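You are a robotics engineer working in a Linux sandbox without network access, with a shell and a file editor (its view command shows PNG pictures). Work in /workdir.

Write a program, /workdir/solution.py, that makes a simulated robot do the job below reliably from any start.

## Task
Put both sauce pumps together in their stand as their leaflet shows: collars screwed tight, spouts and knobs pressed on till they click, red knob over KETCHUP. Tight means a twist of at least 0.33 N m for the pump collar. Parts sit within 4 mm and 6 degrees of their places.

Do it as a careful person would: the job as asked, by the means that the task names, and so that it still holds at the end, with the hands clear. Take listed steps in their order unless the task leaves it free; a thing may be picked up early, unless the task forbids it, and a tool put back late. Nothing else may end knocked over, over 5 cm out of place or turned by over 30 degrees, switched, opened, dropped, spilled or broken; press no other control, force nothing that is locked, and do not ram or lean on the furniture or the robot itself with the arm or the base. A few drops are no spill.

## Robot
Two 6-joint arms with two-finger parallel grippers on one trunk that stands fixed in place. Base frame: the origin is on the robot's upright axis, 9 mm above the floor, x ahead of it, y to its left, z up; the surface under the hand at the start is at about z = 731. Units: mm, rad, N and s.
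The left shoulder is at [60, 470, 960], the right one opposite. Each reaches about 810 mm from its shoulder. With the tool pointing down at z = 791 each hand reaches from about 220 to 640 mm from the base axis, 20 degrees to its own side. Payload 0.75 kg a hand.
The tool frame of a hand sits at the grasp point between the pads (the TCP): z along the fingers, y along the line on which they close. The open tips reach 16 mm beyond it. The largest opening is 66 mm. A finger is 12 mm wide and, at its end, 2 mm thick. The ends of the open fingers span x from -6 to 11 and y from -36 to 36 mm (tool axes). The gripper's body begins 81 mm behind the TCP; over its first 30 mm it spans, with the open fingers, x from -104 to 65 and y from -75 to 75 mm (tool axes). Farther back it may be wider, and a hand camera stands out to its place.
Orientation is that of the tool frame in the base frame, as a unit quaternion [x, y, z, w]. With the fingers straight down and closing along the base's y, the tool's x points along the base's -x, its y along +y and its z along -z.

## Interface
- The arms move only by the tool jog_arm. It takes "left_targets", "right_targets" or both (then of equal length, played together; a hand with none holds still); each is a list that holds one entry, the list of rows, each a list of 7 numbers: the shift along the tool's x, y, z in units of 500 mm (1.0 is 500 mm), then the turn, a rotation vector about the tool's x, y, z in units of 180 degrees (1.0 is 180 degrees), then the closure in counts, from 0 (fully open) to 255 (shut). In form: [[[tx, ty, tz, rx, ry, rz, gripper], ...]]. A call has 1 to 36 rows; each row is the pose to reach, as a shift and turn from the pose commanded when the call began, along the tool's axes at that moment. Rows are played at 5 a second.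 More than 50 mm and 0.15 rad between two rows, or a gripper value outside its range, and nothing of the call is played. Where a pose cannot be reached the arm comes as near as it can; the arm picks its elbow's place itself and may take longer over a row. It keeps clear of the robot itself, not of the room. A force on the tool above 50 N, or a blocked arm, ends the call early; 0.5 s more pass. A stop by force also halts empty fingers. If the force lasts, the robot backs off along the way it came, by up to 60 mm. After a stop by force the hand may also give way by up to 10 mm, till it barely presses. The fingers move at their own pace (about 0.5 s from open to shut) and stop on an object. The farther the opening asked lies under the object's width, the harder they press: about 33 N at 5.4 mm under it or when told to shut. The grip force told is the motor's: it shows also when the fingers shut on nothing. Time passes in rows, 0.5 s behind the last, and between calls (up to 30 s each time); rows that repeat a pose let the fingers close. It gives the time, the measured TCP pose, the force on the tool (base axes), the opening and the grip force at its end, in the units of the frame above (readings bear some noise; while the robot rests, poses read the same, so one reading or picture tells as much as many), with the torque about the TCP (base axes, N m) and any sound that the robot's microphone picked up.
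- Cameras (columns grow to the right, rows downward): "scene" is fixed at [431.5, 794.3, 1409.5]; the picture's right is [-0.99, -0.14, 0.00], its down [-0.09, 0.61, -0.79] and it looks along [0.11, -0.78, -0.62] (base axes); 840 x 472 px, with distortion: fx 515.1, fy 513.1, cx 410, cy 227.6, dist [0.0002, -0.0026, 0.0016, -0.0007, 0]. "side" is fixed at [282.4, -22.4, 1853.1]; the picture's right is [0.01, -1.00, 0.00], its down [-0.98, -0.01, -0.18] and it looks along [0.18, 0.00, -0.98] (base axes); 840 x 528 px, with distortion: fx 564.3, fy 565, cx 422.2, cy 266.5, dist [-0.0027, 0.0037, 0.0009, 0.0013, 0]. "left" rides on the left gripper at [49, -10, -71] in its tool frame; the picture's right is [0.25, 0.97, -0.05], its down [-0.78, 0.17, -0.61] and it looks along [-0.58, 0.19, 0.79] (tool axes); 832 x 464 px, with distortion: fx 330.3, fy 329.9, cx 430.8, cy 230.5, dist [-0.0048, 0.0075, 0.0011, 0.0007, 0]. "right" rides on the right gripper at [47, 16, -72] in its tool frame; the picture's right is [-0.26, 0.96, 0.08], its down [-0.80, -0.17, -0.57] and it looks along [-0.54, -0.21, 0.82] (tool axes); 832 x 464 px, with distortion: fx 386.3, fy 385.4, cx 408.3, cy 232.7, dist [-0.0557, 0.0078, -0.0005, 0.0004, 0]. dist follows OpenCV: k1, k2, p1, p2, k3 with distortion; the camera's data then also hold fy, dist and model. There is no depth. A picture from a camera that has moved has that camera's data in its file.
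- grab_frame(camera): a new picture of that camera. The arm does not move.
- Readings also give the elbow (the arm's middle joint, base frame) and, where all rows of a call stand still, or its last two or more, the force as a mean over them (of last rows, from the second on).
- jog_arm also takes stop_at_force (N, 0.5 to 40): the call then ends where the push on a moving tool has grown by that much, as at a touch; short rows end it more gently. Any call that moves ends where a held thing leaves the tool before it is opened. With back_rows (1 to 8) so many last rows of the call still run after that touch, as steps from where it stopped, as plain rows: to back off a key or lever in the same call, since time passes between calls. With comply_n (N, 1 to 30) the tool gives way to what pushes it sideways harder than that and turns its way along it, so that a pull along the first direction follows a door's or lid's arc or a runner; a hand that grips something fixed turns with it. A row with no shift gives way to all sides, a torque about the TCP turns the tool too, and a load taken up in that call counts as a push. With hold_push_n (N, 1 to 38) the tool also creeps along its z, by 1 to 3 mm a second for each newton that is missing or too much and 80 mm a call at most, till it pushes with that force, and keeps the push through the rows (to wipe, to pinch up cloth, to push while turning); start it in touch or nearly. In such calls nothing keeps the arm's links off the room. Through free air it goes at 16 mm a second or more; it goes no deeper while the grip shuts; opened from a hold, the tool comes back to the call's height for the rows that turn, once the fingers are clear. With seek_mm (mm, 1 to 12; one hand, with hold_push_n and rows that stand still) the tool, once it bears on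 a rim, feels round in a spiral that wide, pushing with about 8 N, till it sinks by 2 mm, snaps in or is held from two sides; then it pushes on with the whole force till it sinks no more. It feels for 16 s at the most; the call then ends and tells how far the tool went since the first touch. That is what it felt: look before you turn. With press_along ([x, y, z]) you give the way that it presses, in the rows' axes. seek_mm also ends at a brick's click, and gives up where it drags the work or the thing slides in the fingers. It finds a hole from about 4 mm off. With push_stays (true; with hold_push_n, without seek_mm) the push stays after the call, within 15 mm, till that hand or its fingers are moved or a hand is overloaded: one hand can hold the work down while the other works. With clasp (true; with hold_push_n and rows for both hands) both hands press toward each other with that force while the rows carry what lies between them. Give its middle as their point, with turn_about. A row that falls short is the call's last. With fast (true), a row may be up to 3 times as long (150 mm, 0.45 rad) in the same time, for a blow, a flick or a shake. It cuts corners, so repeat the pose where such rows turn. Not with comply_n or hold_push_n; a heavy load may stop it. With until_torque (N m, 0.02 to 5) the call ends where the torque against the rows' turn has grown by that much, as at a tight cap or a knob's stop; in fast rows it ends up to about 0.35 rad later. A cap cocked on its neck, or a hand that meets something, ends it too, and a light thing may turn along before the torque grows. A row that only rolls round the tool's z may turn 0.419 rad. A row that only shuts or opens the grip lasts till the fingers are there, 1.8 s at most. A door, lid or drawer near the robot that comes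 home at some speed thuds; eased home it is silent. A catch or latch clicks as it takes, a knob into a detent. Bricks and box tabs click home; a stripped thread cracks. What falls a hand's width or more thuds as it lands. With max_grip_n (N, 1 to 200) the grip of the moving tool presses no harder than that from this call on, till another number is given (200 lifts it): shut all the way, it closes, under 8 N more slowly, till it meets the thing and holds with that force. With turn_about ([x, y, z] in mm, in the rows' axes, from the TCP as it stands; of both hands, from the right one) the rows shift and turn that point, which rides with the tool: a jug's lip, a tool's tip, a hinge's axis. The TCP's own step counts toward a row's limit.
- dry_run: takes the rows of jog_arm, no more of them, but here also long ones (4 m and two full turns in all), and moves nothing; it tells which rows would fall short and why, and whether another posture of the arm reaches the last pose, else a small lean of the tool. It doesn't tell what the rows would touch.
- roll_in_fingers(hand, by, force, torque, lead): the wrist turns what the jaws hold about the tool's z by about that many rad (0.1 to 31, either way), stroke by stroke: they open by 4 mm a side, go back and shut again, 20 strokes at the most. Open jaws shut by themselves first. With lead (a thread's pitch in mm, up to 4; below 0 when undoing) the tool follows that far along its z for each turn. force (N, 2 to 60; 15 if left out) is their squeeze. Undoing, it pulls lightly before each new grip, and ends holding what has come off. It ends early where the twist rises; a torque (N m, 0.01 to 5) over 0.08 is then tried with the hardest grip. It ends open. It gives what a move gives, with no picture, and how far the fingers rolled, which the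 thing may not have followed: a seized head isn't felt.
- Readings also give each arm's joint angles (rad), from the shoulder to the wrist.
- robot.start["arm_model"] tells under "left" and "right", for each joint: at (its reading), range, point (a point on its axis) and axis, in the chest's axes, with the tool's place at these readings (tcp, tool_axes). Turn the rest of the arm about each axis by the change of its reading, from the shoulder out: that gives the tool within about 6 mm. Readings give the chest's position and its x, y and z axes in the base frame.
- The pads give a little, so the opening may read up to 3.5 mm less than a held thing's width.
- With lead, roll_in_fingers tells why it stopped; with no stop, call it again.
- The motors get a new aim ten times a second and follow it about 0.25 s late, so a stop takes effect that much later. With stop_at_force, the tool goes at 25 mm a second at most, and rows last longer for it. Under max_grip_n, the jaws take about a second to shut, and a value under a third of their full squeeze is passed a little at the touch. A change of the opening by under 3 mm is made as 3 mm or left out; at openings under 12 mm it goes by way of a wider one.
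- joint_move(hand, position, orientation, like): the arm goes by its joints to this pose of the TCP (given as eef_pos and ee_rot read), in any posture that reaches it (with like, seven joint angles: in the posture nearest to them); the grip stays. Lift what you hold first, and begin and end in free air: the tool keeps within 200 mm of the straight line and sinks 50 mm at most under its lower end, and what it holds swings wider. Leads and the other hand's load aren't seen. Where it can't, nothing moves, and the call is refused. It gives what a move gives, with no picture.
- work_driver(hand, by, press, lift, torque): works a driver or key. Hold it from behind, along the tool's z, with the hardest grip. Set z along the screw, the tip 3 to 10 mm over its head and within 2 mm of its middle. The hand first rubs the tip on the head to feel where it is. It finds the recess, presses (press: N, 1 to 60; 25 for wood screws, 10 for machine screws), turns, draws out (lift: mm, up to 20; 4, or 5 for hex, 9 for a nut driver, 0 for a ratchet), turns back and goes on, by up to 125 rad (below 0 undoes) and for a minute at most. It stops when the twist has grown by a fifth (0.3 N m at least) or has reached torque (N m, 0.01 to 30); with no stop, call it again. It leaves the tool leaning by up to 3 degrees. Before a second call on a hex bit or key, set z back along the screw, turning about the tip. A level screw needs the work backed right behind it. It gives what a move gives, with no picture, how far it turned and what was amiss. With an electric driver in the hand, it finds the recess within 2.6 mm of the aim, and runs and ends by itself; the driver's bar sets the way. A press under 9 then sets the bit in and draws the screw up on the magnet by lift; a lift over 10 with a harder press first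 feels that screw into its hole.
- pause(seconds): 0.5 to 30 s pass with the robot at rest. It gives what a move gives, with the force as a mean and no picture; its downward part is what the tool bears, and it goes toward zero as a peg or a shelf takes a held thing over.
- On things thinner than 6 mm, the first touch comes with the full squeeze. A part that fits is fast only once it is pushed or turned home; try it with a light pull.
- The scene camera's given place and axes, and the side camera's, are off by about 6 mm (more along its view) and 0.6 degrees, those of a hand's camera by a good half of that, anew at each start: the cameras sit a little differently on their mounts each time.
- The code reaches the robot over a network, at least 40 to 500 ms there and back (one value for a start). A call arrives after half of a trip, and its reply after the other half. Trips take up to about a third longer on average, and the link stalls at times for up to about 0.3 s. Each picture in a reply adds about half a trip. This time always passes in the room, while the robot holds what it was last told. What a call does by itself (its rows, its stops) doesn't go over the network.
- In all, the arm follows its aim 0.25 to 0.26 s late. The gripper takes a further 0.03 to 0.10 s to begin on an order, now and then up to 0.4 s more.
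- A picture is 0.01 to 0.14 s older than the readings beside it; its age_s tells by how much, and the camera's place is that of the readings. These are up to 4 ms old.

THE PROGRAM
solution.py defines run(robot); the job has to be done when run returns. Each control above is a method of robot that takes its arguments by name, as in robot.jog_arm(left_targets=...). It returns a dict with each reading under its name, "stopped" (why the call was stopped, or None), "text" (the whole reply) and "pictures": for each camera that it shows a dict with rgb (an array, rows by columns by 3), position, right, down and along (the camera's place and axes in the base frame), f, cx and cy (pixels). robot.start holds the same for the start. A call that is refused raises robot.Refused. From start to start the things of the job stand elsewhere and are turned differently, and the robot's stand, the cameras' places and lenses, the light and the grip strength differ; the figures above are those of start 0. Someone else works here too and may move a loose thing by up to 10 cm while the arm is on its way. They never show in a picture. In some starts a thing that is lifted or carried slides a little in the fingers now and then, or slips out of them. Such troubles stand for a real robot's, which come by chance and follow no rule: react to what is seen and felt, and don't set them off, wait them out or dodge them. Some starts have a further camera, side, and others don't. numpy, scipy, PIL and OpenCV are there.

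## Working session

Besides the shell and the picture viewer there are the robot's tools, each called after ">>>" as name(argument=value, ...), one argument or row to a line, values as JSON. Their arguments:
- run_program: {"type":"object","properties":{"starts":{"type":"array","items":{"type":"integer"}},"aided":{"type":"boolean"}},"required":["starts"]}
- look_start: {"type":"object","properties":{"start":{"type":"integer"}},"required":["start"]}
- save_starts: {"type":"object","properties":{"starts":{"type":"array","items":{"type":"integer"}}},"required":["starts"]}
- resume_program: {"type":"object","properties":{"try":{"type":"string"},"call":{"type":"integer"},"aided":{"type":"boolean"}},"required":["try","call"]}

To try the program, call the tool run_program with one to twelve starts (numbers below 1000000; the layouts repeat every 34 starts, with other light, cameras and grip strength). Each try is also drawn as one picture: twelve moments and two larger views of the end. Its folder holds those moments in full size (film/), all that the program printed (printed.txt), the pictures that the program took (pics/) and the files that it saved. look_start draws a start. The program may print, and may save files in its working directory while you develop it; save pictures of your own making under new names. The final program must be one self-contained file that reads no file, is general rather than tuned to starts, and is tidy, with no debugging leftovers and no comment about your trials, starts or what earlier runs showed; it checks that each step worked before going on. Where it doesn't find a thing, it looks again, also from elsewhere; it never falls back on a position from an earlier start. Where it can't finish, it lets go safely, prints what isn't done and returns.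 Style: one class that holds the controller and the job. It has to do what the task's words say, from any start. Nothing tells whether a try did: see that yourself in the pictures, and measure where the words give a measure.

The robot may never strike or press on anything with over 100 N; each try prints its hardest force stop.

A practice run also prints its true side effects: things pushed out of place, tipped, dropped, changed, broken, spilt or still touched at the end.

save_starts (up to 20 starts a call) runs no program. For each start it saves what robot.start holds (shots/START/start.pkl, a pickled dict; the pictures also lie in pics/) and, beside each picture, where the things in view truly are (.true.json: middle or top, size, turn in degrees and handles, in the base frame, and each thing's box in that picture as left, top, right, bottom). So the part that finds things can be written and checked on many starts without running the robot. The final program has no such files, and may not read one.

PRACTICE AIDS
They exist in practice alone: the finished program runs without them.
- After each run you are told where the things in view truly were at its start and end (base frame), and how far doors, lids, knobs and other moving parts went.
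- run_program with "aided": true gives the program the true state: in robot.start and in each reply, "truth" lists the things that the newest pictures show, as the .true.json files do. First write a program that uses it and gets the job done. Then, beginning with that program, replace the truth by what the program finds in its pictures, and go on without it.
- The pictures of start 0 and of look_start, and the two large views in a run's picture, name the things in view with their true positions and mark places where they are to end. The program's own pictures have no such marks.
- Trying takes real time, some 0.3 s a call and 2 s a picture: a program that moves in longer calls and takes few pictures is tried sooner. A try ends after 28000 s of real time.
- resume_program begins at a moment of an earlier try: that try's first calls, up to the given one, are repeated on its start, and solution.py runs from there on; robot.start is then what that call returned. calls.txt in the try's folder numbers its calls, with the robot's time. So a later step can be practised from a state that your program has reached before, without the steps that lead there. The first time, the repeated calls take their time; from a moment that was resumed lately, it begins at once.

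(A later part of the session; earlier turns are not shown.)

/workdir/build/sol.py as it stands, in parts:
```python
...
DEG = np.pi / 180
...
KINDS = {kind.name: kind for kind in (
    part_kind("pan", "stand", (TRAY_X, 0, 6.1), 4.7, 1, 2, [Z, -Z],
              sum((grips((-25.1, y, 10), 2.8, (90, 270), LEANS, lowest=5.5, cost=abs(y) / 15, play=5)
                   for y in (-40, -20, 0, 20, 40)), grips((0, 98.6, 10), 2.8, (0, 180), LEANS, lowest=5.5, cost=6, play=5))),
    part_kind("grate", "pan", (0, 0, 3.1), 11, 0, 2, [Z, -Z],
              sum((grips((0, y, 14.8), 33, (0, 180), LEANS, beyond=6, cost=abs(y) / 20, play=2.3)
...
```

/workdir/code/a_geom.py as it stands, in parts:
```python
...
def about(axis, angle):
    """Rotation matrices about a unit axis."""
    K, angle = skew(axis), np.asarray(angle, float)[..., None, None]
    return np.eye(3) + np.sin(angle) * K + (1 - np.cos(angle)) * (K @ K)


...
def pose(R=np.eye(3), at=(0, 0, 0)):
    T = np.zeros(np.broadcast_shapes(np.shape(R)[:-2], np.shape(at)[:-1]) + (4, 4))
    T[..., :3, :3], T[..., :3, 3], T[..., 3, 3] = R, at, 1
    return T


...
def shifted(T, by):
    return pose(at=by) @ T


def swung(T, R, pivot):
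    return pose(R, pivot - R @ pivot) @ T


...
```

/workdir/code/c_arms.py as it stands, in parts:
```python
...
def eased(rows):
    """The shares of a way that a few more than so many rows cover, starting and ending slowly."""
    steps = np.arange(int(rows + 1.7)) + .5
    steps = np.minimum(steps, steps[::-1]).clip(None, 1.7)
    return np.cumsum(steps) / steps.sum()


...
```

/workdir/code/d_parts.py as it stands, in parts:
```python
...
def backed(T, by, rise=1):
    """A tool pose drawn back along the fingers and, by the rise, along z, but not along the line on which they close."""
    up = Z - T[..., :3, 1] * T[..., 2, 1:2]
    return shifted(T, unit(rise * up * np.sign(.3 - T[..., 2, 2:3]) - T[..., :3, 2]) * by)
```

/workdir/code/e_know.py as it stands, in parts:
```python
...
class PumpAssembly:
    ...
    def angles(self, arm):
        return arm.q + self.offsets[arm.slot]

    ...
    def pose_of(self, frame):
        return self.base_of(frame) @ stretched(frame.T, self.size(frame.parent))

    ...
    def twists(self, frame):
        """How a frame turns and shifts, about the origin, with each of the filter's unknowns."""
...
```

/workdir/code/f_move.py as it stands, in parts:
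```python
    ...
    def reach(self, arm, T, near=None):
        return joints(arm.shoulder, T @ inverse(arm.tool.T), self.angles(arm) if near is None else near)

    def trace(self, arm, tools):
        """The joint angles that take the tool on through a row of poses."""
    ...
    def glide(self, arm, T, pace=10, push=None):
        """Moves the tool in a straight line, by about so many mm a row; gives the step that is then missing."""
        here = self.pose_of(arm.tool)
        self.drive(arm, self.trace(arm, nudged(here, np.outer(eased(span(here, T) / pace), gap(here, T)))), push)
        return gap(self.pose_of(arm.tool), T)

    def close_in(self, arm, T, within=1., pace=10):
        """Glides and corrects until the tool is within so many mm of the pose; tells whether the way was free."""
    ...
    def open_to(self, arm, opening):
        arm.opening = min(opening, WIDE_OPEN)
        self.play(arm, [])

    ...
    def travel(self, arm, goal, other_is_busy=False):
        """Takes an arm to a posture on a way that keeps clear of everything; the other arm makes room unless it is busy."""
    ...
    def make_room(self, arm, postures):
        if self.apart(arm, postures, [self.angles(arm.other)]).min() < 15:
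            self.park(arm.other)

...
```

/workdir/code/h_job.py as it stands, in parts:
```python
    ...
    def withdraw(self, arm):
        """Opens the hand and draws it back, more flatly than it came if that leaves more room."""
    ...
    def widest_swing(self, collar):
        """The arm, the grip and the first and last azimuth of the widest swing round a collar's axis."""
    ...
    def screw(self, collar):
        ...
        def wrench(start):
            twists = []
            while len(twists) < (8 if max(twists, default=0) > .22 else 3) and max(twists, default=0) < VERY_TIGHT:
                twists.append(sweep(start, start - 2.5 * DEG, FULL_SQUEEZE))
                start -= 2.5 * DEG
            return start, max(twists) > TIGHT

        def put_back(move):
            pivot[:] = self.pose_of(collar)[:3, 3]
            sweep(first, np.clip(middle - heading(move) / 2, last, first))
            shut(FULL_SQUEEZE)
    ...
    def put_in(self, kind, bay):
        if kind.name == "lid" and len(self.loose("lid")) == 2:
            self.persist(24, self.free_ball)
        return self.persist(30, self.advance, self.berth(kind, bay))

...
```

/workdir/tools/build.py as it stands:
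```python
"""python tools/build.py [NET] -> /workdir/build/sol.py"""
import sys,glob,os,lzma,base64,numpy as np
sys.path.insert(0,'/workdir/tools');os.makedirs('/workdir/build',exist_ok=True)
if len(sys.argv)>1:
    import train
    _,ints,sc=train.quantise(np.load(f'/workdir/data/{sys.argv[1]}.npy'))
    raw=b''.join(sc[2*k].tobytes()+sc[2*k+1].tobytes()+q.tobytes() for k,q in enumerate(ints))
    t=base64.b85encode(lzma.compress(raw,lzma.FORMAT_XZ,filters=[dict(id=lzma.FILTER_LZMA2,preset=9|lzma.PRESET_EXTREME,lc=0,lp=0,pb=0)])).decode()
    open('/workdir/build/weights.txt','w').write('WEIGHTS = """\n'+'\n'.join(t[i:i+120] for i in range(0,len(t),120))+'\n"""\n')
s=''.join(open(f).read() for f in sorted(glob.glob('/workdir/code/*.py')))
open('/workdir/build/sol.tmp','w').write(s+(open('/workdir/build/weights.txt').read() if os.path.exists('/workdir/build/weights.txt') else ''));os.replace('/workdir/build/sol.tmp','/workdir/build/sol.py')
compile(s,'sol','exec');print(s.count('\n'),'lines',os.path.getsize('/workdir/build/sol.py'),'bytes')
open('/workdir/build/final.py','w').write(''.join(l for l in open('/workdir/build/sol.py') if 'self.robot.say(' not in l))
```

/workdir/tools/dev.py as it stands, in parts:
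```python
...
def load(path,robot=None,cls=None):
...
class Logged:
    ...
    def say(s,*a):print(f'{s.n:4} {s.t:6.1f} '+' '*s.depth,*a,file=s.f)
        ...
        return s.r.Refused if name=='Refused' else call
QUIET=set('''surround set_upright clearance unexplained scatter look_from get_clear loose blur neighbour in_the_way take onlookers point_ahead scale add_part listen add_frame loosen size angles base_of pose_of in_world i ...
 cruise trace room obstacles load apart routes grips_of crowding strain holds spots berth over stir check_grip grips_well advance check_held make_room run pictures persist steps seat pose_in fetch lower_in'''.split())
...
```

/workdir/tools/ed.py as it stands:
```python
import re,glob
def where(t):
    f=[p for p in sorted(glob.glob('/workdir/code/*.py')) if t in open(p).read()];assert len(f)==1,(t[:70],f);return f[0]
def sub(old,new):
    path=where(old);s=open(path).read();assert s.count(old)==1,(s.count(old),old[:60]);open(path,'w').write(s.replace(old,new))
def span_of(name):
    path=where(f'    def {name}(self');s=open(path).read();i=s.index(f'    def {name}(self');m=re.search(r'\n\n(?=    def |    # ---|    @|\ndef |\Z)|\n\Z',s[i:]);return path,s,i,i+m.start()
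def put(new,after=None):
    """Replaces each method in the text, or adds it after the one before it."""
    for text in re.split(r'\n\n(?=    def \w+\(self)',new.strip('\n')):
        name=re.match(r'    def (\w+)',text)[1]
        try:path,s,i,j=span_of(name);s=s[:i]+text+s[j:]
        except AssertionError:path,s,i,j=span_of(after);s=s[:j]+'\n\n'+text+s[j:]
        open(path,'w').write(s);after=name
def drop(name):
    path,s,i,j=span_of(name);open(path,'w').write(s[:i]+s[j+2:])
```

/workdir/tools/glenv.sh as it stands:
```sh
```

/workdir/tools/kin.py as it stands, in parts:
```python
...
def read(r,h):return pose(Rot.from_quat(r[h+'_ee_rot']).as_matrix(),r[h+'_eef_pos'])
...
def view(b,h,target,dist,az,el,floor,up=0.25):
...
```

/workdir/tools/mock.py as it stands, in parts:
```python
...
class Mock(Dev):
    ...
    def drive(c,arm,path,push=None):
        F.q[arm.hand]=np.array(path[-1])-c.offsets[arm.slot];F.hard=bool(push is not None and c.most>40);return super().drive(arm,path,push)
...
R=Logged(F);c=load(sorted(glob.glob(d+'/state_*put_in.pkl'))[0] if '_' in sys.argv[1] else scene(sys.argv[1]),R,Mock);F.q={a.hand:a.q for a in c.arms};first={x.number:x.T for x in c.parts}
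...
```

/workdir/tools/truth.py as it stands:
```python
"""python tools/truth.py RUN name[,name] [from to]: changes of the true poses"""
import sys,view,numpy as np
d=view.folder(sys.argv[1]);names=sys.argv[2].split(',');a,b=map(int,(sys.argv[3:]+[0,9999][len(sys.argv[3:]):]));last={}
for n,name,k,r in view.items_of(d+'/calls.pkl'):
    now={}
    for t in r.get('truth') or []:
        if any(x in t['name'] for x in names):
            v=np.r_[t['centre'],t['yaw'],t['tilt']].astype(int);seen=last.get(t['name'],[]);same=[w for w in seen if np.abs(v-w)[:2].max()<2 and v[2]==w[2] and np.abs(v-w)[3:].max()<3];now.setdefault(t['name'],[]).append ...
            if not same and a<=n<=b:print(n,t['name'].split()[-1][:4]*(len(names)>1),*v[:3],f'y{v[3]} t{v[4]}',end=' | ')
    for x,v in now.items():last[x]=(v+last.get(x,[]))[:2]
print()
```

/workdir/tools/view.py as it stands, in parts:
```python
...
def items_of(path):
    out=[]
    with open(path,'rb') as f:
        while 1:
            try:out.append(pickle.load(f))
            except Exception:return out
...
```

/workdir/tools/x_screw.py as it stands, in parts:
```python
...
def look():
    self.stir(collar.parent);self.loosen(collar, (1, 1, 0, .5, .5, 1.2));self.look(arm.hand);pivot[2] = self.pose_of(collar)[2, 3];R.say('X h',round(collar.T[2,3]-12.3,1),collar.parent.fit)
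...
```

View /workdir/v/a.png

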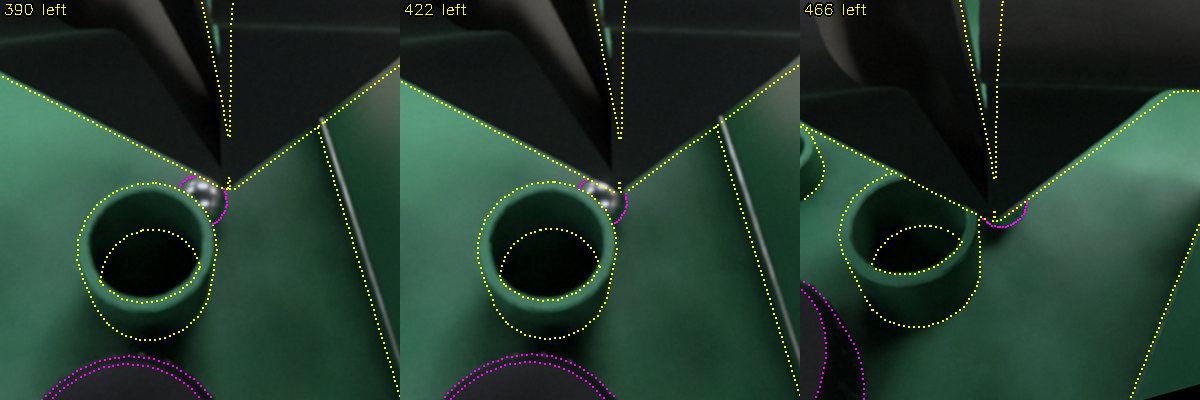

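```bash
cd /workdir && . tools/env.sh && tr_ 030_214 367 494 140 | grep "approach\|push_along\|find ball\| pick \|open_to" | grep -v " 0.00 \[" | cut -c1-100; grep -n "^HOLDERS" -A3 code/*.py | cut -c1-250; python - <<'EOF'
from dev import *
c=load(sorted(glob.glob('/workdir/runs/030_start214/state_0344*'))[0])
for p in c.parts[1:]:
    if p.bay is None:print(p.shape,p.T[:3,3])
print([ (f.shape,f.T[:3,3]) for f in c.landmarks[1:]], c.scale)
EOF
```

```text
367 find ball#42 0.52 [598. 155.3 755.5] tilt 0.0 yaw 0.5
367 approach L ball#42 [603.9 166.7 783.8] t10 a-20 [[0. 0.]]
375 push_along L [605.7 166.6 783.8] t10 a-20 [-12.2 -21.5 0. ]
382 find ball#42 0.35 [598.5 155.8 755.9] tilt 0.0 yaw 0.5
384 find ball#42 0.42 [598.6 155.4 755.1] tilt 0.0 yaw 0.5
384 find ball#42 0.42 [598.6 155.3 755.1] tilt 0.0 yaw 0.5
386 find ball#42 0.63 [600.4 155.2 755. ] tilt 0.0 yaw 0.5
388 find ball#42 0.56 [599.4 155.5 755.2] tilt 0.0 yaw 0.5
388 approach L ball#42 [587.7 149.4 783.3] t10 a-80 [[0. 0.]]
393 xx approach RuntimeError('the way to the ball is blocked')
394 open_to L 4.00 -> 4.1
402 approach L ball#42 [588.9 149.4 783.2] t10 a-60 [[0. 0.]]
410 push_along L [588.4 148.7 783.1] t10 a-60 [21.3 12.5 0. ]
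417 find ball#42 0.52 [599.8 155.6 754.8] tilt 0.0 yaw 0.5
420 find ball#42 0.46 [599.7 155.8 754.8] tilt 0.0 yaw 0.5
420 approach L ball#42 [588. 149.7 783. ] t10 a-80 [[0. 0.]]
425 xx approach RuntimeError('the way to the ball is blocked')
426 open_to L 4.00 -> 4.1
427 approach L ball#42 [588.3 150.3 783.1] t10 a-20 [[0. 0.]]
432 push_along L [587.8 150.6 783.3] t10 a-20 [21.3 12.5 0. ]
442 find ball#42 0.64 [611.1 159. 754.8] tilt 0.0 yaw 0.5
444 find ball#42 0.58 [608.7 162.2 756.1] tilt 0.0 yaw 0.5
444 approach L ball#42 [596.1 156.5 784.5] t10 a0 [[0. 0.]]
452 push_along L [596.8 155.7 784.5] t10 a0 [21.3 12.5 0. ]
460 find ball#42 0.61 [609.7 160.9 754.7] tilt 0.0 yaw 0.5
462 find ball#42 0.59 [608.8 161.9 755.2] tilt 0.0 yaw 0.5
462 approach L ball#42 [596.1 156.1 783.6] t10 a0 [[0. 0.]]
467 push_along L [597.2 155.9 783.8] t10 a-0 [21.3 12.5 0. ]
469 xx push_along RuntimeError('the L arm does not reach that far')
470 open_to L 4.00 -> 4.1
471 pick L ball#42 2
471 approach L ball#42 [610.4 161.3 777.7] t10 a-29 [[24. 16.]]
477 open_to L 0.00 -> 13.7
491 open_to L 22.98 -> 23.7
494 pick R spring#37 42
494 approach R spring#37 [436.8 -342.6 802.7] t40 a52 [[38. 20.]]
code/a_geom.py:218:HOLDERS = [(x, side * y, outer, inner, height) for side in (1, -1) for x, y, outer, inner, height in (
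code/a_geom.py-219-    (-19.7, 175.2, 18, 15, 24), (-19.7, 240.3, 14.4, 11.5, 13.6), (-19.7, 305.3, 6.7, 0, 13.6),
code/a_geom.py-220-    (-11.6, 375.5, 11, 5.7, 13.9), (-81.8, 325.4, 7.3, 4.7, 5))]
code/a_geom.py-221-PIECES = {
spout [ -80.2 -343.2   10.8]
spout [-193.9  371.7    5. ]
plunger [ -27.9 -209.8   -0.1]
plunger [ 26.2 404.3   0.1]
collar [-70.1 182.5  -0.1]
collar [ -72.2 -183.2   -0.2]
spring [-172.9 -356.5   -0.3]
spring [-173.7   44.9   -0.4]
knob [ -49.5 -308.8   -0.3]
knob [-40.3 356.2  -0. ]
ball [ -0.3 159.4   0.9]
[('holder0', array([0.4, 0.5, 0. ])), ('holder1', array([0.3, 0.6, 0. ])), ('holder2', array([0.5, 0.3, 0. ])), ('holder3', array([-0.9, -0.3,  0. ])), ('holder4', array([-0. ,  0.5,  0. ])), ('holder5', array([ 0.3, -0.4,  0. ])), ('holder6', array([ 0.3, -0.1,  0. ])), ('holder7', array([ 0.2, -0.8,  0. ])), ('holder8', array([-0.6, -0. ,  0. ])), ('holder9', array([-0. , -0.6,  0. ]))] 0.9571057039271246
```

```bash
cd /workdir && . tools/env.sh && cat > tools/x_pop.py <<'EOF'
self=c;collar=[p for p in c.parts if p.shape=='collar' and p.bay and not p.home][0]
swing, pivot = self.widest_swing(collar), self.pose_of(collar)[:3, 3]
arm, first, last = swing.arm, swing.first, swing.last
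def tool_at(azimuth):return pose(about(Z, azimuth), pivot) @ swing.grip
arm.opening, arm.jaws = 58 * self.scale, np.array([[58, 48.6]])
middle = (first+last)/2
self.make_room(arm, self.reach(arm, tool_at(np.linspace(first, last, 5)), BENT)[0])
self.travel(arm, self.reach(arm, backed(tool_at(middle), 30), BENT)[0])
self.look(arm.hand);pivot=self.pose_of(collar)[:3, 3]
self.close_in(arm, tool_at(middle), 1.3)
def sweep(a,b,up=0,push=None):self.drive(arm,self.trace(arm,shifted(tool_at(a+(b-a)*eased(abs(b-a)/.115)),up*Z)),push)
sweep(middle,first);self.drive(arm,[self.angles(arm)]);self.open_to(arm,0);sweep(first,middle,0,-6*Z)
self.close_in(arm,shifted(tool_at(middle),8*Z));sweep(middle,middle-35*DEG,8);self.glide(arm,shifted(tool_at(middle-35*DEG),6*Z));self.withdraw(arm)
R.say('X popped')
self.put_in(KINDS['collar'],collar.bay)
EOF
echo '{"minutes":25,"patience":220,"states":["030_start215/state_0591_screw.pkl"],"script":"tools/x_pop.py"}' > dev.json; sed -i "s/^QUIET=set('''surround /QUIET=set('''way_home surround /" tools/dev.py; cat tools/mock.py | head -50 | cut -c1-220; mock_ 3
```

```text
"""python tools/mock.py RUN [P_TROUBLE]: runs the flow without physics or pictures, to catch errors; trace in /tmp/mock_startN"""
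import dev,view,sys,random
from dev import *
d=view.folder(sys.argv[1]) if '_' in sys.argv[1] else '_start'+sys.argv[1];p=float((sys.argv[2:]+[0])[0]);w='/tmp/mock_start'+d.split('_start')[1];os.makedirs(w,exist_ok=True);os.chdir(w);OPT['keep']=[];OPT['patience']=9
class Fake:
    Refused=type('Refused',(Exception,),{});start={};t=0
    def reply(s,k={},**more):
        r=dict(text='',stopped=None,time=s.t)
        for a in c.arms:
            q=s.q[a.hand];T=links(a.shoulder,q)[3];h=a.hand
            if h+'_targets' in k:
                v=np.array(k[h+'_targets'][0][-1]);A=a.aim@pose(turn(v[3:6]*np.pi),v[:3]*500)
                if norm((A-T)[:3,3])>40:T=A;q=joints(a.shoulder,A,a.q)[0]
            r.update({h+'_eef_pos':T[:3,3],h+'_ee_rot':Rotation.from_matrix(T[:3,:3]).as_quat(),h+'_joint angles':np.insert(q*np.where([1,0,0,1,0,1],-SIDE[h],1),2,0),h+'_gripper_width':a.opening or (a.grasp if random.ran
        return {**r,**more}
    def jog_arm(s,**k):
        n=len(next(v for x,v in k.items() if 'targets' in x)[0]);assert 0<n<37;s.t+=n*.2+.7;return s.reply(k,stopped='blocked' if random.random()<p/4 else None,text='heard: snap'*s.hard)
    def joint_move(s,**k):return s.reply()
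    def pause(s,**k):return s.reply()
F=Fake();F.hard=False
class Mock(Dev):
    def pictures(c,*n):F.t+=.7*len(n);return {x:0 for x in n}
    def take_in(c,pictures):
        for x in c.parts:x.fit=None if random.random()>p/3 else 0.
        for x in c.parts:
            if x.kind.name=='collar' and x.bay:x.turned=getattr(x,'turned',0)+1.3;x.T=pose(at=x.kind.seat+max(8-x.turned/2.2,0)*Z)
        return 1
    def onlookers(c,arm,*a):
        r=super().onlookers(arm,*a)
        if len(r)<2:print('alone:'+(arm.held.shape if arm.held else 'push'))
        return r
    def free_ball(c):
        for b in c.loose('ball'):
            if b.T[0,3]>55 and abs(b.T[1,3])<128:b.T=pose(at=(85,np.copysign(140,b.T[1,3]),0))
        return True
    most=0
    def press(c,arm,home,most):
        c.most=most
        try:super().press(arm,home,most)
        finally:c.most=0
    def screw(c,p):
        if len(sys.argv)>2:return super().screw(p)
        w=c.widest_swing(p);p.home=True;p.T=pose(at=p.kind.seat)
        if w.first-w.last<50*DEG:print('swing',round((w.first-w.last)/DEG))
    def hop(c,arm,q):F.q[arm.hand]=q;return super().hop(arm,q)
    def fit(c,*a):return np.zeros((len(c.frames),2))
    def find(c,part,views,effort=0):
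        if part.kind.name in('ball','spring') and part.bay:return 0
        c.hang(part,c.mat,np.zeros(6))
        if not part.known:part.T=first[part.number]
3: alone:plunger alone:spout OK calls 413 time 1086 plans spout:26 spout:17 | picks 25 hindr 
```

>>> resume_program(
  try="030_start215",
  call=591,
  aided=true,
)

```text
start 215: the program ran to its end; ended at 1318 s after 109 calls; force stops 0; side effects: none; picture: runs/032_start215/film.png
truly, at the start (base frame, mm): drip pan middle [364.0, 297.0, 755.0], turned -102.0 degrees; drip grate middle [398.0, -85.0, 752.0], turned 97.0 degrees; pump barrel middle [521.0, 196.0, 795.0], turned -167.0 degrees; valve ball middle [502.0, 383.0, 757.0], turned -150.0 degrees; pump spring middle [538.0, 292.0, 773.0], turned 12.0 degrees; pump plunger middle [434.0, 242.0, 784.0], turned -1.0 degrees; sauce jar middle [610.0, 193.0, 793.0], turned 76.0 degrees; pump lid middle [607.0, 330.0, 761.0], turned 97.0 degrees; pump barrel middle [467.0, -151.0, 795.0], turned 91.0 degrees; valve ball middle [413.0, -262.0, 757.0], turned 84.0 degrees; pump spring middle [562.0, -132.0, 773.0], turned -9.0 degrees; pump plunger middle [495.0, -342.0, 784.0], turned 164.0 degrees; sauce jar middle [640.0, -186.0, 793.0], turned -106.0 degrees; pump lid middle [651.0, -310.0, 761.0], turned 90.0 degrees; pump collar middle [471.0, 164.0, 762.0], turned -137.0 degrees; pump spout middle [493.0, 333.0, 756.0], turned 7.0 degrees
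truly, at the end (base frame, mm): drip pan middle [472.0, -6.0, 763.0], turned -86.0 degrees; drip grate middle [473.0, -8.0, 768.0], turned 94.0 degrees; pump plunger middle [574.0, 52.0, 872.0], turned -69.0 degrees; sauce jar middle [558.0, 52.0, 801.0], turned 92.0 degrees; pump lid middle [558.0, 52.0, 851.0], turned -89.0 degrees; pump plunger middle [583.0, -51.0, 873.0], turned 128.0 degrees; sauce jar middle [566.0, -51.0, 801.0], turned -88.0 degrees; pump lid middle [566.0, -51.0, 851.0], turned -90.0 degrees; pump collar middle [575.0, 52.0, 864.0], turned -14.0 degrees; pump spout middle [493.0, 333.0, 756.0], turned 7.0 degrees; red pump knob middle [495.0, -257.0, 763.0], turned 61.0 degrees; pump collar middle [583.0, -51.0, 864.0], turned -106.0 degrees; pump spout middle [556.0, -300.0, 756.0], turned -62.0 degrees; yellow pump knob middle [407.0, 130.0, 763.0], turned 103.0 degrees; pump stand middle [531.0, -2.0, 790.0], turned -86.0 degrees; green parts board middle [543.0, -1.0, 756.0], turned -86.0 degrees
calls 700 time 1317 cpu 11 seated 16
```

```bash
cd /workdir && . tools/env.sh; tr_ 032_215 591 700 150 | grep -v " look \|open_to\|travel" | cut -c1-135
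```

```text
591 widest_swing collar#35
591 -> {arm=right grip=[-1.5 0. 22. ] t35 a0 first=1.48 last=-0.13}
591 park left
595 glide R [579.5 -54.1 882.6] t35 a39 err [-0.7 0.6 -1.1] [-0.1 0.4 -0. ] F [-9.3 -6.7 1.9] Mz -0.07 w 55.9
600 glide R [579.5 -54.1 890.6] t35 a39 err [-1.9 -0.2 -3.3] [-0.1 0.5 -0.1] F [-2.2 -1.2 -5.7] Mz 0.0 w 45.7
601 glide R [579.5 -54.1 890.6] t35 a39 err [-1.7 -0.1 -3.1] [-0.2 0.4 -0. ] F [3. 3.5 -3.9] Mz -0.05 w 45.7
602 glide R [579.5 -54.1 890.6] t35 a39 err [-0.5 0.2 -0.1] [-0.1 0.3 0. ] F [-1.8 -0.4 -4.6] Mz -0.05 w 45.7
604 glide R [579.2 -53.2 888.6] t35 a4 err [-0.1 1.1 -2.1] [-0.1 0. 0.2] F [11.1 12.3 -2.5] Mz 0.0 w 45.7
604 withdraw right
605 rise 1 [6.3 5.5 4.9]
606 glide R [567.2 -52.9 930.5] t35 a4 err [1.4 -2.8 2.4] [0.2 -0.2 -0.2] F [10. 10.7 -0.3] Mz -0.05 w 55.8
606 X popped
606 real 1.1
606 put_in collar -1
606 real 1.1
606 screw collar#35
606 widest_swing collar#35
606 -> {arm=right grip=[-1.5 0. 22. ] t35 a0 first=1.48 last=-0.13}
609 glide R [579.5 -54.1 882.6] t35 a39 err [-0.6 0.2 -0.2] [0.4 -0.2 0.1] F [-9.2 -6.3 0.8] Mz -0.06 w 55.8
611 pose_in lid [0.2 0. -0.7 -0.6 -0.9 0.8] 0.6448598130841121
614 sweep -92 20 0 0.1 [-6.4 -8. 6.8] 45.6 [0.5 -0.6 0.6 -0.1]
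615 collar 0.26 [-0.4 0.1 9. ] [0.4 1.1 0. ] 0.961038961038961 0.8953488372093024 stand [0.8 0.5] -0.3
619 sweep -92 20 0 0.14 [-8. -7.5 6.4] 45.6 [0.3 -0.5 1.7 0.6]
620 collar 0.51 [-0.5 0.1 8.3] [-0.2 1.6 0. ] 0.9493670886075949 0.9166666666666666 stand [0.8 0.5] -0.4
624 sweep -92 20 0 0.14 [-7.1 -8.2 5.5] 45.7 [0.3 -1.9 1.4 -0.9]
625 collar 0.77 [-0.5 0.1 7.5] [-0.9 1.4 0. ] 0.9493670886075949 0.9782608695652174 stand [0.6 0.4] -0.3
629 sweep -92 20 0 0.15 [-7.2 -7.7 6.9] 45.7 [0.4 -1.5 2.2 -0.9]
630 collar 1.02 [-0.5 0.2 6.7] [-0.6 2.1 0. ] 0.9375 0.9583333333333334 stand [0.7 0.3] -0.2
634 sweep -92 20 0 0.08 [-7. -7. 7.3] 45.9 [0.5 -0.2 2. 2.8]
635 collar 1.28 [-0.6 0.2 5.9] [-0.5 1.9 0. ] 0.9382716049382716 0.9036144578313253 stand [0.7 0.1] 0.0
639 sweep -92 20 0 0.07 [-7.7 -8.7 5. ] 46.1 [0.1 -1.6 1.5 -1.3]
640 collar 1.53 [-0.6 0.2 5.2] [-1. 1.2 0. ] 0.9012345679012346 0.9387755102040817 stand [0.7 0.1] -0.1
644 sweep -92 20 -5.5 0.09 [-7.4 -8.5 5.5] 46.1 [0.4 -1.9 2.1 -7.2]
645 collar 1.79 [-0.4 0.4 4.4] [-0.2 1.6 0. ] 0.8701298701298701 0.9913793103448276 stand [0.8 -0. ] 0.0
649 sweep -92 20 0 0.14 [-5.9 -6.9 6.9] 46.1 [0.4 -0.5 2. 2.8]
650 collar 2.04 [-0.4 0.4 3.6] [-0.1 1.8 0. ] 0.9404761904761905 0.9883720930232558 stand [1. 0.1] -0.0
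654 sweep -92 12 -2.8 0.15 [-6.7 -8.6 3.4] 46.4 [0.2 -1.4 1.4 -4.2]
655 collar 2.3 [-0.4 0.3 2.8] [0.2 1.1 0. ] 0.8433734939759037 0.9528301886792453 stand [0.9 0. ] -0.1
659 sweep -92 12 -2.6 0.1 [-7.4 -9.3 4. ] 46.2 [0.7 -1.1 0.7 -3.8]
660 collar 2.56 [-0.4 0.2 2.1] [-0.1 0.5 0. ] 0.8641975308641975 0.9611650485436893 stand [0.9 -0.2] -0.1
664 sweep -66 12 -1.0 -0.02 [2. 2.6 4.6] 45.9 [0.1 0. 0.3 -3. ]
665 collar 2.74 [-0.4 0.1 1.6] [0.5 0.2 0. ] 0.8961038961038961 0.9425287356321839 stand [1.1 -0. ] -0.0
669 sweep -66 12 -2.2 0.1 [-8.3 -9.1 3.8] 46.2 [0.3 -1.5 1.7 -3.2]
670 collar 2.92 [-0.4 0.2 1.1] [0.2 1.7 0. ] 0.8734177215189873 0.989010989010989 stand [0.9 0.1] -0.0
674 sweep -66 12 -1.9 0.12 [-7.3 -7.8 3.9] 46.2 [0.2 -2.1 2.7 -3.2]
675 collar 3.11 [-0.2 0.3 0.5] [1.7 3.2 0. ] 0.8666666666666667 0.8901098901098901 stand [1.1 0.1] 0.2
679 sweep -2 200 -2.0 0.09 [9.3 7.7 2.5] 44.5 [0.3 -1. -0.2 -2.5]
680 sweep -2 200 -2.5 0.09 [9.9 7.1 3.1] 44.5 [0.2 -1.2 -0.2 -2.6]
681 sweep -2 200 -2.6 0.06 [1.2 -0.7 3.7] 44.5 [0.3 -1.3 -0.3 -2.6]
685 sweep -66 12 -1.9 0.15 [-7.3 -7.6 4.5] 45.1 [0.3 -1.8 2.4 -2.8]
686 collar 3.29 [-0.3 0. -0.2] [0.3 2.6 0. ] 0.8783783783783784 0.9438202247191011 stand [0.7 0. ] -0.1
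690 sweep -2 200 0 0.17 [7.7 5.3 5.6] 45.6 [0.4 -0.2 -0.8 0.6]
691 sweep -2 200 0 0.15 [8.3 6.4 4.1] 45.6 [0.3 -0.8 -0.8 0.6]
692 sweep -2 200 0 0.26 [8. 5.5 4.6] 45.6 [0.4 -1.6 -0.6 0.5]
693 sweep -2 200 0 0.18 [-4.4 -4.4 6.7] 45.6 [0.5 -1.7 -0.4 0.2]
694 sweep -2 200 0 0.12 [-1.4 -1.7 9.8] 45.2 [0.5 -1.2 0.3 -0.1]
695 sweep -2 200 -0.1 0.27 [-6.7 -6.2 8.1] 44.9 [0.5 -0.7 1. -0.1]
696 sweep -2 200 -0.1 0.35 [-5.9 -7.3 6.3] 44.7 [0.2 -1.1 -0.2 -0.1]
697 sweep -2 200 -0.1 0.46 [-6. -6.4 7.5] 44.5 [1. -0.9 -0.1 -0.2]
697 withdraw right
698 rise 1 [5.6 4.7 4. ]
699 glide R [567.3 -60. 912.7] t35 a29 err [1. -0.9 -0.7] [-0.3 0.1 0.2] F [9.9 8. -0.7] Mz 0.0 w 55.6
699 check_seat collar#35 right
700 pose_in collar [-0.2 0.5 -0. 0.3 -0.3 -0.1] 0.9014084507042254
700 -> True
```

```bash
cd /workdir && for d in runs/028_* runs/029_* runs/030_*; do echo -n "${d#runs/}: "; awk '/ screw collar/{printf " || "} /sweep -?[0-9]+ 200/{printf "%s ", $6; w=1; next} /sweep/{if(w)printf "| "; w=0}' $d/trace.txt | sed 's/0\././g' | cut -c1-230; echo; done | grep -v '^$'
```

```text
028_start173:  || .09 .03 .1 | .71  || | .11 .06 .09 | .22 .37 .51 .62 
028_start182:  || .68  || | .1 .14 .07 | .1 .08 .03 | .85 
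028_start193:  || .39 .38 .4 .63  || | .07 .07 .08 | .09 .09 .07 | .25 .43 .59 .75 
028_start202:  || .22 .3 .36 .62  || | .08 .07 .04 | .05 .06 .06 | .59 .61 
029_start176:  || .26 .37 .18 .31 .37 .4 .71  || | .1 .06 .06 | .52 .58 .64 
029_start177:  || .07 .05 .11 | .35 .56 .71  || | .15 .4 .69 
029_start178: 
029_start180: 
029_start184: 
029_start187:  || .08 .07 .07 | .13 .11 .02 | .12 .07 .04 | .37 .49 .58 .64  || | .08 .1 .08 | .1 .08 .1 | .12 .12 .1 | .27 .58 .51 .69 
029_start191:  || .29 .37 .41 .54 .75  || |  || .32 .58 .78 
029_start200:  || .06 .05 .1 | .13 .39 .22 .48 .4 .28 .24 .5  || | .24 .67 
030_start204:  || .07 .1 .07 | .66  || | .25 .34 .49 .71 
030_start206:  || .33 .62  || | .26 .29 .44 .64 
030_start209:  || .22 .27 .26 .28 .29 .55 .6  || | .09 .13 .12 | .62 
030_start212: 
030_start214:  || .07 .13 .07 | .53 .79  || | .12 .08 .06 | .1 .08 .06 | .11 .1 .06 | .55 .93 
030_start215:  || .1 .08 .09 | .34 .44 .64  || |  ||  ||  || .31 .35 .26 .09 .13 .13 .16 .11 |  ||  || .13 .02 .09 | .1 .13 .07 | .12 .13 .1 | .13 .12 .18 | .12 .1 .14 |  || .15 .17 .17 | .18 .08 .12 | -.04 .16 .12 | .05 
030_start218:  || .24 .78  || | .48 .51 .65 
030_start220:  || .11 .09 .12 | .12 .09 .1 | .12 .09 .06 | .42 .53 .64  || | .08 .06 .08 | .32 .34 .32 .35 .35 .36 .52 .56 
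030_start223:  || .38 .47 .66  || | .18 .25 .23 .35 .52 .74 
030_start226:  || .61  || | .7 
030_start232:  || .37 .7  || | .58 .75 
030_start233:  || .06 .11 .08 | .54 .83  || | .09 .09 .09 | .54 .77 
```

```bash
cd /workdir && . tools/env.sh && python - <<'EOF'
from ed import *
sub('''            twists = []
            while len(twists) < (8 if max(twists, default=0) > .22 else 3) and max(twists, default=0) < VERY_TIGHT:
                twists.append(sweep(start, start - 2.5 * DEG, FULL_SQUEEZE))
                start -= 2.5 * DEG
            return start, max(twists) > TIGHT
''','''            twists = []
            while start > last and len(twists) < 12:
                twists.append(sweep(start, start - 2.5 * DEG, FULL_SQUEEZE))
                start -= 2.5 * DEG
                runs_free = len(twists) > 2 and max(twists[-4:]) < .22
                if runs_free or twists[-1] > VERY_TIGHT or sum(twist > TIGHT for twist in twists) > 3:
                    break
            return start, max(twists) > VERY_TIGHT or sum(twist > TIGHT for twist in twists) > 1
''')
EOF
python tools/build.py; for d in runs/029_* runs/030_*; do grep "collar .* stand \[" $d/trace.txt | tail -1 | sed 's/.*stand//' | tr '\n' ' '; done; echo; python tools/truth.py 032_215 lid,collar 594 608 | cut -c1-200; sed -i 's/sweep(first,middle,0,-6\*Z)/sweep(first,last,0,-6*Z);self.open_to(arm,56);sweep(last,first);self.drive(arm,[self.angles(arm)]);self.open_to(arm,0);sweep(first,middle,0,-6*Z)/' tools/x_pop.py; sed -i 's/8\*Z));sweep(middle,middle-35\*DEG,8)/10*Z));sweep(middle,middle-45*DEG,10)/; s/tool_at(middle-35\*DEG),6/tool_at(middle-45*DEG),7/' tools/x_pop.py; sed -i 's/^self.put_in.*/OPT["patience"]=32;self.put_in(KINDS["collar"],collar.bay)/' tools/x_pop.py; tail -5 tools/x_pop.py
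```

```text
2265 lines 684333 bytes
 [-0.6  0.5] -0.5  [ 0.7 -1.2] -0.5  [ 0.4 -0.4] 0.2  [6.1 3. ] 2.1  [ 0.4 -0.4] 0.1  [ 0.2 -0.1] -0.5  [ 0.1 -0.7] -0.5  [0.1 0.6] -0.7  [ 0.6 -1.1] -0.3  [ 4.3 -2.6] 177.7  [-0.9 -0.9] -0.7  [-0.7  0. ] -0.1  [0.8 0.2] -0.3  [0.7 0.4] -0.5  [1.5 0.1] 0.2  [ 0.7 -0.4] -0.1 
598 lid 565 -54 852 y-86 t0 | 599 lid 565 -54 851 y-86 t0 | 599 coll 583 -53 874 y36 t0 | 600 lid 563 -55 852 y-86 t0 | 600 coll 580 -53 875 y36 t1 | 602 lid 564 -54 855 y-86 t0 | 602 coll 582 -53 877
def sweep(a,b,up=0,push=None):self.drive(arm,self.trace(arm,shifted(tool_at(a+(b-a)*eased(abs(b-a)/.115)),up*Z)),push)
sweep(middle,first);self.drive(arm,[self.angles(arm)]);self.open_to(arm,0);sweep(first,last,0,-6*Z);self.open_to(arm,56);sweep(last,first);self.drive(arm,[self.angles(arm)]);self.open_to(arm,0);sweep(first,middle,0,-6*Z)
self.close_in(arm,shifted(tool_at(middle),10*Z));sweep(middle,middle-45*DEG,10);self.glide(arm,shifted(tool_at(middle-45*DEG),7*Z));self.withdraw(arm)
R.say('X popped')
OPT["patience"]=32;self.put_in(KINDS["collar"],collar.bay)
```

>>> resume_program(
  try="030_start215",
  call=591,
  aided=true,
)

```text
start 215: the program ran to its end; ended at 1198 s after 53 calls; force stops 0; side effects: sp collar m is still touched; picture: runs/033_start215/film.png
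truly, at the start (base frame, mm): drip pan middle [364.0, 297.0, 755.0], turned -102.0 degrees; drip grate middle [398.0, -85.0, 752.0], turned 97.0 degrees; pump barrel middle [521.0, 196.0, 795.0], turned -167.0 degrees; valve ball middle [502.0, 383.0, 757.0], turned -150.0 degrees; pump spring middle [538.0, 292.0, 773.0], turned 12.0 degrees; pump plunger middle [434.0, 242.0, 784.0], turned -1.0 degrees; sauce jar middle [610.0, 193.0, 793.0], turned 76.0 degrees; pump lid middle [607.0, 330.0, 761.0], turned 97.0 degrees; pump barrel middle [467.0, -151.0, 795.0], turned 91.0 degrees; valve ball middle [413.0, -262.0, 757.0], turned 84.0 degrees; pump spring middle [562.0, -132.0, 773.0], turned -9.0 degrees; pump plunger middle [495.0, -342.0, 784.0], turned 164.0 degrees; sauce jar middle [640.0, -186.0, 793.0], turned -106.0 degrees; pump lid middle [651.0, -310.0, 761.0], turned 90.0 degrees; pump collar middle [471.0, 164.0, 762.0], turned -137.0 degrees; pump spout middle [493.0, 333.0, 756.0], turned 7.0 degrees
truly, at the end (base frame, mm): drip pan middle [472.0, -6.0, 763.0], turned -86.0 degrees; drip grate middle [473.0, -8.0, 768.0], turned 94.0 degrees; pump plunger middle [574.0, 52.0, 872.0], turned -69.0 degrees; sauce jar middle [558.0, 52.0, 801.0], turned 92.0 degrees; pump lid middle [557.0, 52.0, 851.0], turned -89.0 degrees; pump plunger middle [583.0, -49.0, 875.0], turned 132.0 degrees; sauce jar middle [566.0, -50.0, 801.0], turned -87.0 degrees; pump lid middle [566.0, -50.0, 853.0], turned -87.0 degrees; pump collar middle [575.0, 52.0, 864.0], turned -14.0 degrees; pump spout middle [493.0, 333.0, 756.0], turned 7.0 degrees; red pump knob middle [495.0, -257.0, 763.0], turned 61.0 degrees; pump collar middle [583.0, -49.0, 871.0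], turned 157.0 degrees; pump spout middle [556.0, -300.0, 756.0], turned -62.0 degrees; yellow pump knob middle [407.0, 130.0, 763.0], turned 103.0 degrees; pump stand middle [531.0, -2.0, 790.0], turned -86.0 degrees; green parts board middle [543.0, -1.0, 756.0], turned -86.0 degrees
dev limit
calls 644 time 1198 cpu 5 seated 16
```

```bash
cd /workdir && . tools/env.sh; tr_ 033_215 608 700 150 | grep -v "open_to\|travel\|widest\|grip=" | cut -c1-135;  python - <<'EOF'
import view
last=None
for n,name,k,r in view.items_of('/workdir/runs/033_start215/calls.pkl'):
    t=[(t['centre'],t['yaw'],t['tilt']) for t in r.get('truth') or [] if 'lid' in t['name'] and t['centre'][1]<0]
    if t and t!=last and n>606:print(n,*t[0],end='; ');last=t
EOF
```

```text
609 glide R [579.1 -53. 889.6] t35 a-6 err [-0.6 0. -0.7] [-0.2 0. -0. ] F [4.6 5.6 -3.4] Mz 0.08 w 45.6
609 withdraw right
610 rise 1 [7. 6.2 5.5]
611 glide R [566.5 -51.4 929.8] t35 a-7 err [2.8 -0.5 2. ] [0.1 -0.2 -0.4] F [4. 3.6 -3.5] Mz -0.05 w 55.4
611 X popped
611 real 1.9
611 put_in collar -1
611 real 1.9
611 screw collar#35
613 look R stand 0.61 lid27:0.50 plu34:0.10 col35:0.18
614 glide R [579.5 -54.1 882.6] t35 a39 err [-0.2 -2.1 0.4] [0.1 -0.2 -0.2] F [-7.3 -6.4 0.9] Mz -0.02 w 55.4
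615 glide R [579.5 -54.1 882.6] t35 a39 err [0.9 -1.2 -0.2] [0.1 0. -0.3] F [-9.8 -8. 0.3] Mz -0.02 w 55.4
616 glide R [579.5 -54.1 882.6] t35 a39 err [0.6 0.2 0.9] [0.2 0.1 -0.2] F [-4. -2.5 -0.8] Mz -0.05 w 55.4
620 sweep -92 20 0 0.14 [-5.4 -5.8 8. ] 45.2 [-0.2 0.8 0.3 2.1]
621 look R stand 0.86 col35:0.93
621 collar 0.26 [-0.4 0.2 8. ] [-1.8 -0.2 0. ] 0.925 0.9154929577464789 stand [0.6 0.2] -0.5
625 sweep -92 20 -4.5 0.17 [-4.5 -5.4 6.2] 45.2 [0.3 -1.2 1.7 -5.9]
626 look R stand 0.87 col35:0.91
626 collar 0.51 [-0.4 0.3 7.3] [-0.8 1.5 0. ] 0.9102564102564102 0.9459459459459459 stand [0.9 0.1] -0.5
630 sweep -92 20 -2.9 0.12 [-2.6 -2.8 6.7] 44.9 [0.3 -1.5 2.3 -4. ]
631 look R stand 0.88 col35:0.93
631 collar 0.77 [-0.4 0.2 6.6] [-0.6 1.8 0. ] 0.9324324324324325 0.9423076923076923 stand [1. 0.2] -0.4
635 sweep -92 20 0 0.1 [-0.7 -0.5 7.6] 44.9 [0.6 -1.2 3.3 1.4]
636 look R stand 0.89 col35:0.95
636 collar 1.02 [-0.4 0.2 5.7] [0.4 3.2 0. ] 0.9493670886075949 0.978021978021978 stand [1.2 0.4] -0.2
640 sweep -92 20 0 0.13 [-6. -8. 7.5] 44.9 [0.4 -1.9 3.4 1.7]
641 look R stand 0.89 col35:0.97
641 collar 1.28 [-0.2 0.2 4.9] [0.4 3.2 0. ] 0.972972972972973 0.967391304347826 stand [1. 0.1] -0.2
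644 dev limit
607 [565.0, -55.0, 856.0] -86.0 0; 608 [563.0, -54.0, 853.0] -87.0 1; 609 [563.0, -53.0, 852.0] -87.0 1; 610 [564.0, -53.0, 851.0] -87.0 0; 619 [564.0, -52.0, 851.0] -86.0 0; 620 [564.0, -53.0, 851.0] -87.0 0; 624 [563.0, -53.0, 851.0] -86.0 0; 625 [565.0, -51.0, 851.0] -87.0 0; 629 [564.0, -51.0, 851.0] -87.0 0; 630 [565.0, -51.0, 851.0] -88.0 0; 634 [565.0, -50.0, 851.0] -87.0 0; 635 [566.0, -50.0, 851.0] -87.0 0; 639 [565.0, -50.0, 851.0] -87.0 0; 640 [566.0, -49.0, 851.0] -87.0 0; 642 [566.0, -50.0, 851.0] -87.0 0; 644 [566.0, -50.0, 853.0] -87.0 0; 
```

```bash
cd /workdir && . tools/env.sh && python - <<'EOF'
import view,numpy as np
for run in('031','032','033'):
    prev=None
    for n,name,k,r in view.items_of(f'/workdir/runs/{run}_start215/calls.pkl'):
        if name!='jog_arm' or 'right_targets' not in k:continue
        rows=k['right_targets'][0]
        lid=[t['centre'][2] for t in r.get('truth') or [] if 'lid' in t['name'] and t['centre'][1]<0]
        if prev and len(rows)==2 and rows[0][6]==255 and prev['right_gripper_width']>50:
            print(run,n,k['max_grip_n'],np.round(np.subtract(r['right_eef_pos'],prev['right_eef_pos']),1),lid,'F',prev['right_contact_force'][2],r['right_contact_force'][2],'dq',np.round(np.degrees(np.subtract(r['right_joint angles'],prev['right_joint angles'])),1),round(r['time']-prev['time'],1))
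        prev=r
EOF
```

```text
031 602 12 [1.6 0.4 0.3] [851.0] F -0.4 5.5 dq [-0.1  0.8  0.  -1.6  0.3  0.6  0. ] 2.0
031 609 200 [ 0.7  0.2 -3.8] [851.0] F -0.4 3.2 dq [ 0.   0.3  0.   0.   0.2 -0.5 -0.1] 2.0
031 616 200 [0.6 0.5 0. ] [851.0] F 1.2 4.5 dq [-0.2 -0.3  0.   0.7  1.  -0.7 -0.9] 1.4
031 620 200 [ 1.   1.2 -0.1] [851.0] F -0.7 4.2 dq [-0.1  0.5  0.  -0.9  0.6  0.1 -0.2] 1.3
031 624 12 [ 0.3 -0.8 -5.4] [851.0] F 1.5 0.8 dq [-0.1  0.5  0.  -0.1  0.2 -0.1 -0.3] 2.0
031 628 12 [ 0.  -0.4 -3.3] [852.0] F 0.1 -0.4 dq [ 0.   0.9  0.  -1.2 -0.2  0.7 -0.1] 2.3
031 632 12 [-0.5  0.4 -0.3] [851.0] F 0.9 0.6 dq [-0.1  0.1  0.  -0.1  0.4  0.1 -0.6] 1.9
031 636 12 [ 0.1  0.2 -3.4] [851.0] F 1.7 -0.5 dq [ 0.   0.3  0.   0.   0.3 -0.2 -0.4] 2.0
032 598 200 [-0.9 -0.6 -2.4] [852.0] F 1.1 -0.7 dq [ 0.  -0.2  0.   1.   0.1 -0.4 -0.2] 1.9
032 613 20 [-1.2 -0.5  1.3] [853.0] F 0.3 -0.1 dq [ 0.  -0.1  0.  -0.2  0.   0.6  0. ] 1.6
032 618 20 [1.2 1.1 0.7] [851.0] F -0.7 2.2 dq [ 0.  -0.1  0.   0.2  0.3 -0.6 -0.2] 1.8
032 623 20 [0.1 0.1 0.2] [851.0] F -0.4 0.3 dq [ 0.   0.1  0.  -0.1  0.   0.   0. ] 1.7
032 628 20 [-0.7  0.1  1.4] [853.0] F -1.2 0.2 dq [ 0.   0.2  0.  -0.8  0.   0.8  0. ] 1.5
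032 633 20 [ 0.9  0.6 -1. ] [851.0] F 0.6 1.5 dq [ 0.   0.1  0.   0.3  0.2 -0.5 -0.2] 1.5
032 638 20 [-0.7 -0.3 -5.1] [851.0] F -0.2 -0.7 dq [ 0.   0.1  0.   0.8  0.1 -0.5  0. ] 1.6
032 643 20 [ 0.2 -0.7  0.5] [851.0] F -3.7 -0.3 dq [ 0.   0.   0.  -0.1 -0.2  0.2  0. ] 1.8
032 648 20 [ 1.5  1.  -0.1] [851.0] F -0.7 4.1 dq [ 0.  -0.1  0.   0.4  0.3 -0.8  0. ] 1.6
032 653 12 [-1.1 -0.5 -3.4] [851.0] F -1.0 0.3 dq [ 0.   0.   0.   0.6  0.  -0.2 -0.4] 1.8
032 658 12 [0.2 0.  1. ] [851.0] F -0.8 2.2 dq [ 0.  -0.5  0.   0.6  0.1 -0.4 -0.1] 1.7
032 663 12 [-0.6  0.1 -0.6] [852.0] F -0.7 0.2 dq [ 0.   0.   0.   0.2  0.  -0.1 -0.1] 1.9
032 668 12 [-1.7 -0.7  0.9] [851.0] F 0.0 -0.2 dq [ 0.   0.   0.  -0.3 -0.1  0.9  0. ] 2.0
032 673 12 [ 0.6 -0.5 -1.5] [851.0] F -1.5 -0.3 dq [ 0.   0.   0.   0.3 -0.1 -0.4 -0.2] 1.9
032 678 200 [-0.9  0.3 -0.3] [852.0] F -0.9 0.5 dq [0.1 0.  0.  0.  0.2 0.2 0. ] 1.4
032 684 12 [ 0.5  0.6 -1.2] [851.0] F -0.9 0.8 dq [ 0.   0.   0.   0.3  0.3 -0.5 -0.3] 2.0
032 689 200 [0.2 1.  0.5] [852.0] F -1.5 0.3 dq [ 0.   0.   0.   0.   0.1 -0.2 -0.1] 1.4
033 598 200 [ 1.   0.8 -2.1] [851.0] F -0.3 3.6 dq [ 0.  -0.4  0.   1.4  0.5 -1.5 -0.1] 1.8
033 603 200 [ 1.1  0.9 -0.3] [851.0] F 1.0 4.6 dq [-0.1 -0.4  0.   0.9  0.5 -1.1 -0.1] 1.9
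033 619 20 [1.7 1.5 4.6] [851.0] F -1.2 4.2 dq [ 0.  -0.2  0.  -0.1  0.4 -0.5  0.2] 1.6
033 624 20 [0.5 0.1 0. ] [851.0] F -0.2 0.8 dq [ 0.  -0.3  0.   0.8  0.4 -0.7 -0.3] 1.6
033 629 20 [-0.7 -0.5 -6. ] [851.0] F -0.6 0.8 dq [ 0.   0.1  0.   0.9  0.1 -0.6  0.1] 1.6
033 634 20 [1.4 1.3 4.4] [851.0] F -1.4 4.6 dq [ 0.  -0.3  0.   0.   0.3 -0.5  0.1] 1.5
033 639 20 [-0.4  0.2 -0.4] [851.0] F 0.8 -0.1 dq [ 0.   0.   0.   0.2  0.1 -0.1 -0.1] 1.7
033 644 20 [-0.1  0.  -3.9] [853.0] F -0.6 -0.8 dq [ 0.   0.1  0.   0.5  0.  -0.5  0.1] 1.6
```

```bash
cd /workdir && . tools/env.sh && python - <<'EOF'
s=open('tools/x_pop.py').read().split('\n')
i=[k for k,l in enumerate(s) if l.startswith('self.close_in(arm,shifted')][0]
s[i]='''T=shifted(self.pose_of(arm.tool),12*Z);self.close_in(arm,T);T=shifted(swung(T,about(Z,-40*DEG),pivot),[3,-4,0]);self.close_in(arm,T);self.glide(arm,shifted(T,-6*Z));self.withdraw(arm)'''
open('tools/x_pop.py','w').write('\n'.join(s).replace('=32','=30'))
EOF
```

```text
(no output)
```

>>> resume_program(
  try="030_start215",
  call=591,
  aided=true,
)

```text
start 215: the program ran to its end; ended at 1277 s after 92 calls; force stops 0; side effects: sp collar m is still touched; picture: runs/034_start215/film.png
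truly, at the start (base frame, mm): drip pan middle [364.0, 297.0, 755.0], turned -102.0 degrees; drip grate middle [398.0, -85.0, 752.0], turned 97.0 degrees; pump barrel middle [521.0, 196.0, 795.0], turned -167.0 degrees; valve ball middle [502.0, 383.0, 757.0], turned -150.0 degrees; pump spring middle [538.0, 292.0, 773.0], turned 12.0 degrees; pump plunger middle [434.0, 242.0, 784.0], turned -1.0 degrees; sauce jar middle [610.0, 193.0, 793.0], turned 76.0 degrees; pump lid middle [607.0, 330.0, 761.0], turned 97.0 degrees; pump barrel middle [467.0, -151.0, 795.0], turned 91.0 degrees; valve ball middle [413.0, -262.0, 757.0], turned 84.0 degrees; pump spring middle [562.0, -132.0, 773.0], turned -9.0 degrees; pump plunger middle [495.0, -342.0, 784.0], turned 164.0 degrees; sauce jar middle [640.0, -186.0, 793.0], turned -106.0 degrees; pump lid middle [651.0, -310.0, 761.0], turned 90.0 degrees; pump collar middle [471.0, 164.0, 762.0], turned -137.0 degrees; pump spout middle [493.0, 333.0, 756.0], turned 7.0 degrees
truly, at the end (base frame, mm): drip pan middle [472.0, -6.0, 763.0], turned -86.0 degrees; drip grate middle [473.0, -8.0, 768.0], turned 94.0 degrees; pump plunger middle [574.0, 52.0, 872.0], turned -69.0 degrees; sauce jar middle [558.0, 52.0, 801.0], turned 92.0 degrees; pump lid middle [557.0, 52.0, 851.0], turned -89.0 degrees; pump plunger middle [585.0, -52.0, 878.0], turned 128.0 degrees; sauce jar middle [567.0, -51.0, 801.0], turned -87.0 degrees; pump lid middle [569.0, -50.0, 856.0], turned -90.0 degrees; pump collar middle [575.0, 52.0, 864.0], turned -14.0 degrees; pump spout middle [493.0, 333.0, 756.0], turned 7.0 degrees; red pump knob middle [495.0, -257.0, 763.0], turned 61.0 degrees; pump collar middle [586.0, -52.0, 875.0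], turned -121.0 degrees; pump spout middle [556.0, -300.0, 756.0], turned -62.0 degrees; yellow pump knob middle [407.0, 130.0, 763.0], turned 103.0 degrees; pump stand middle [531.0, -2.0, 790.0], turned -86.0 degrees; green parts board middle [543.0, -1.0, 756.0], turned -86.0 degrees
Trouble: the lid had ridden up on its jar
Trouble: the lid had ridden up on its jar
Trouble: the lid had ridden up on its jar
dev limit
calls 683 time 1277 cpu 12 seated 16
```

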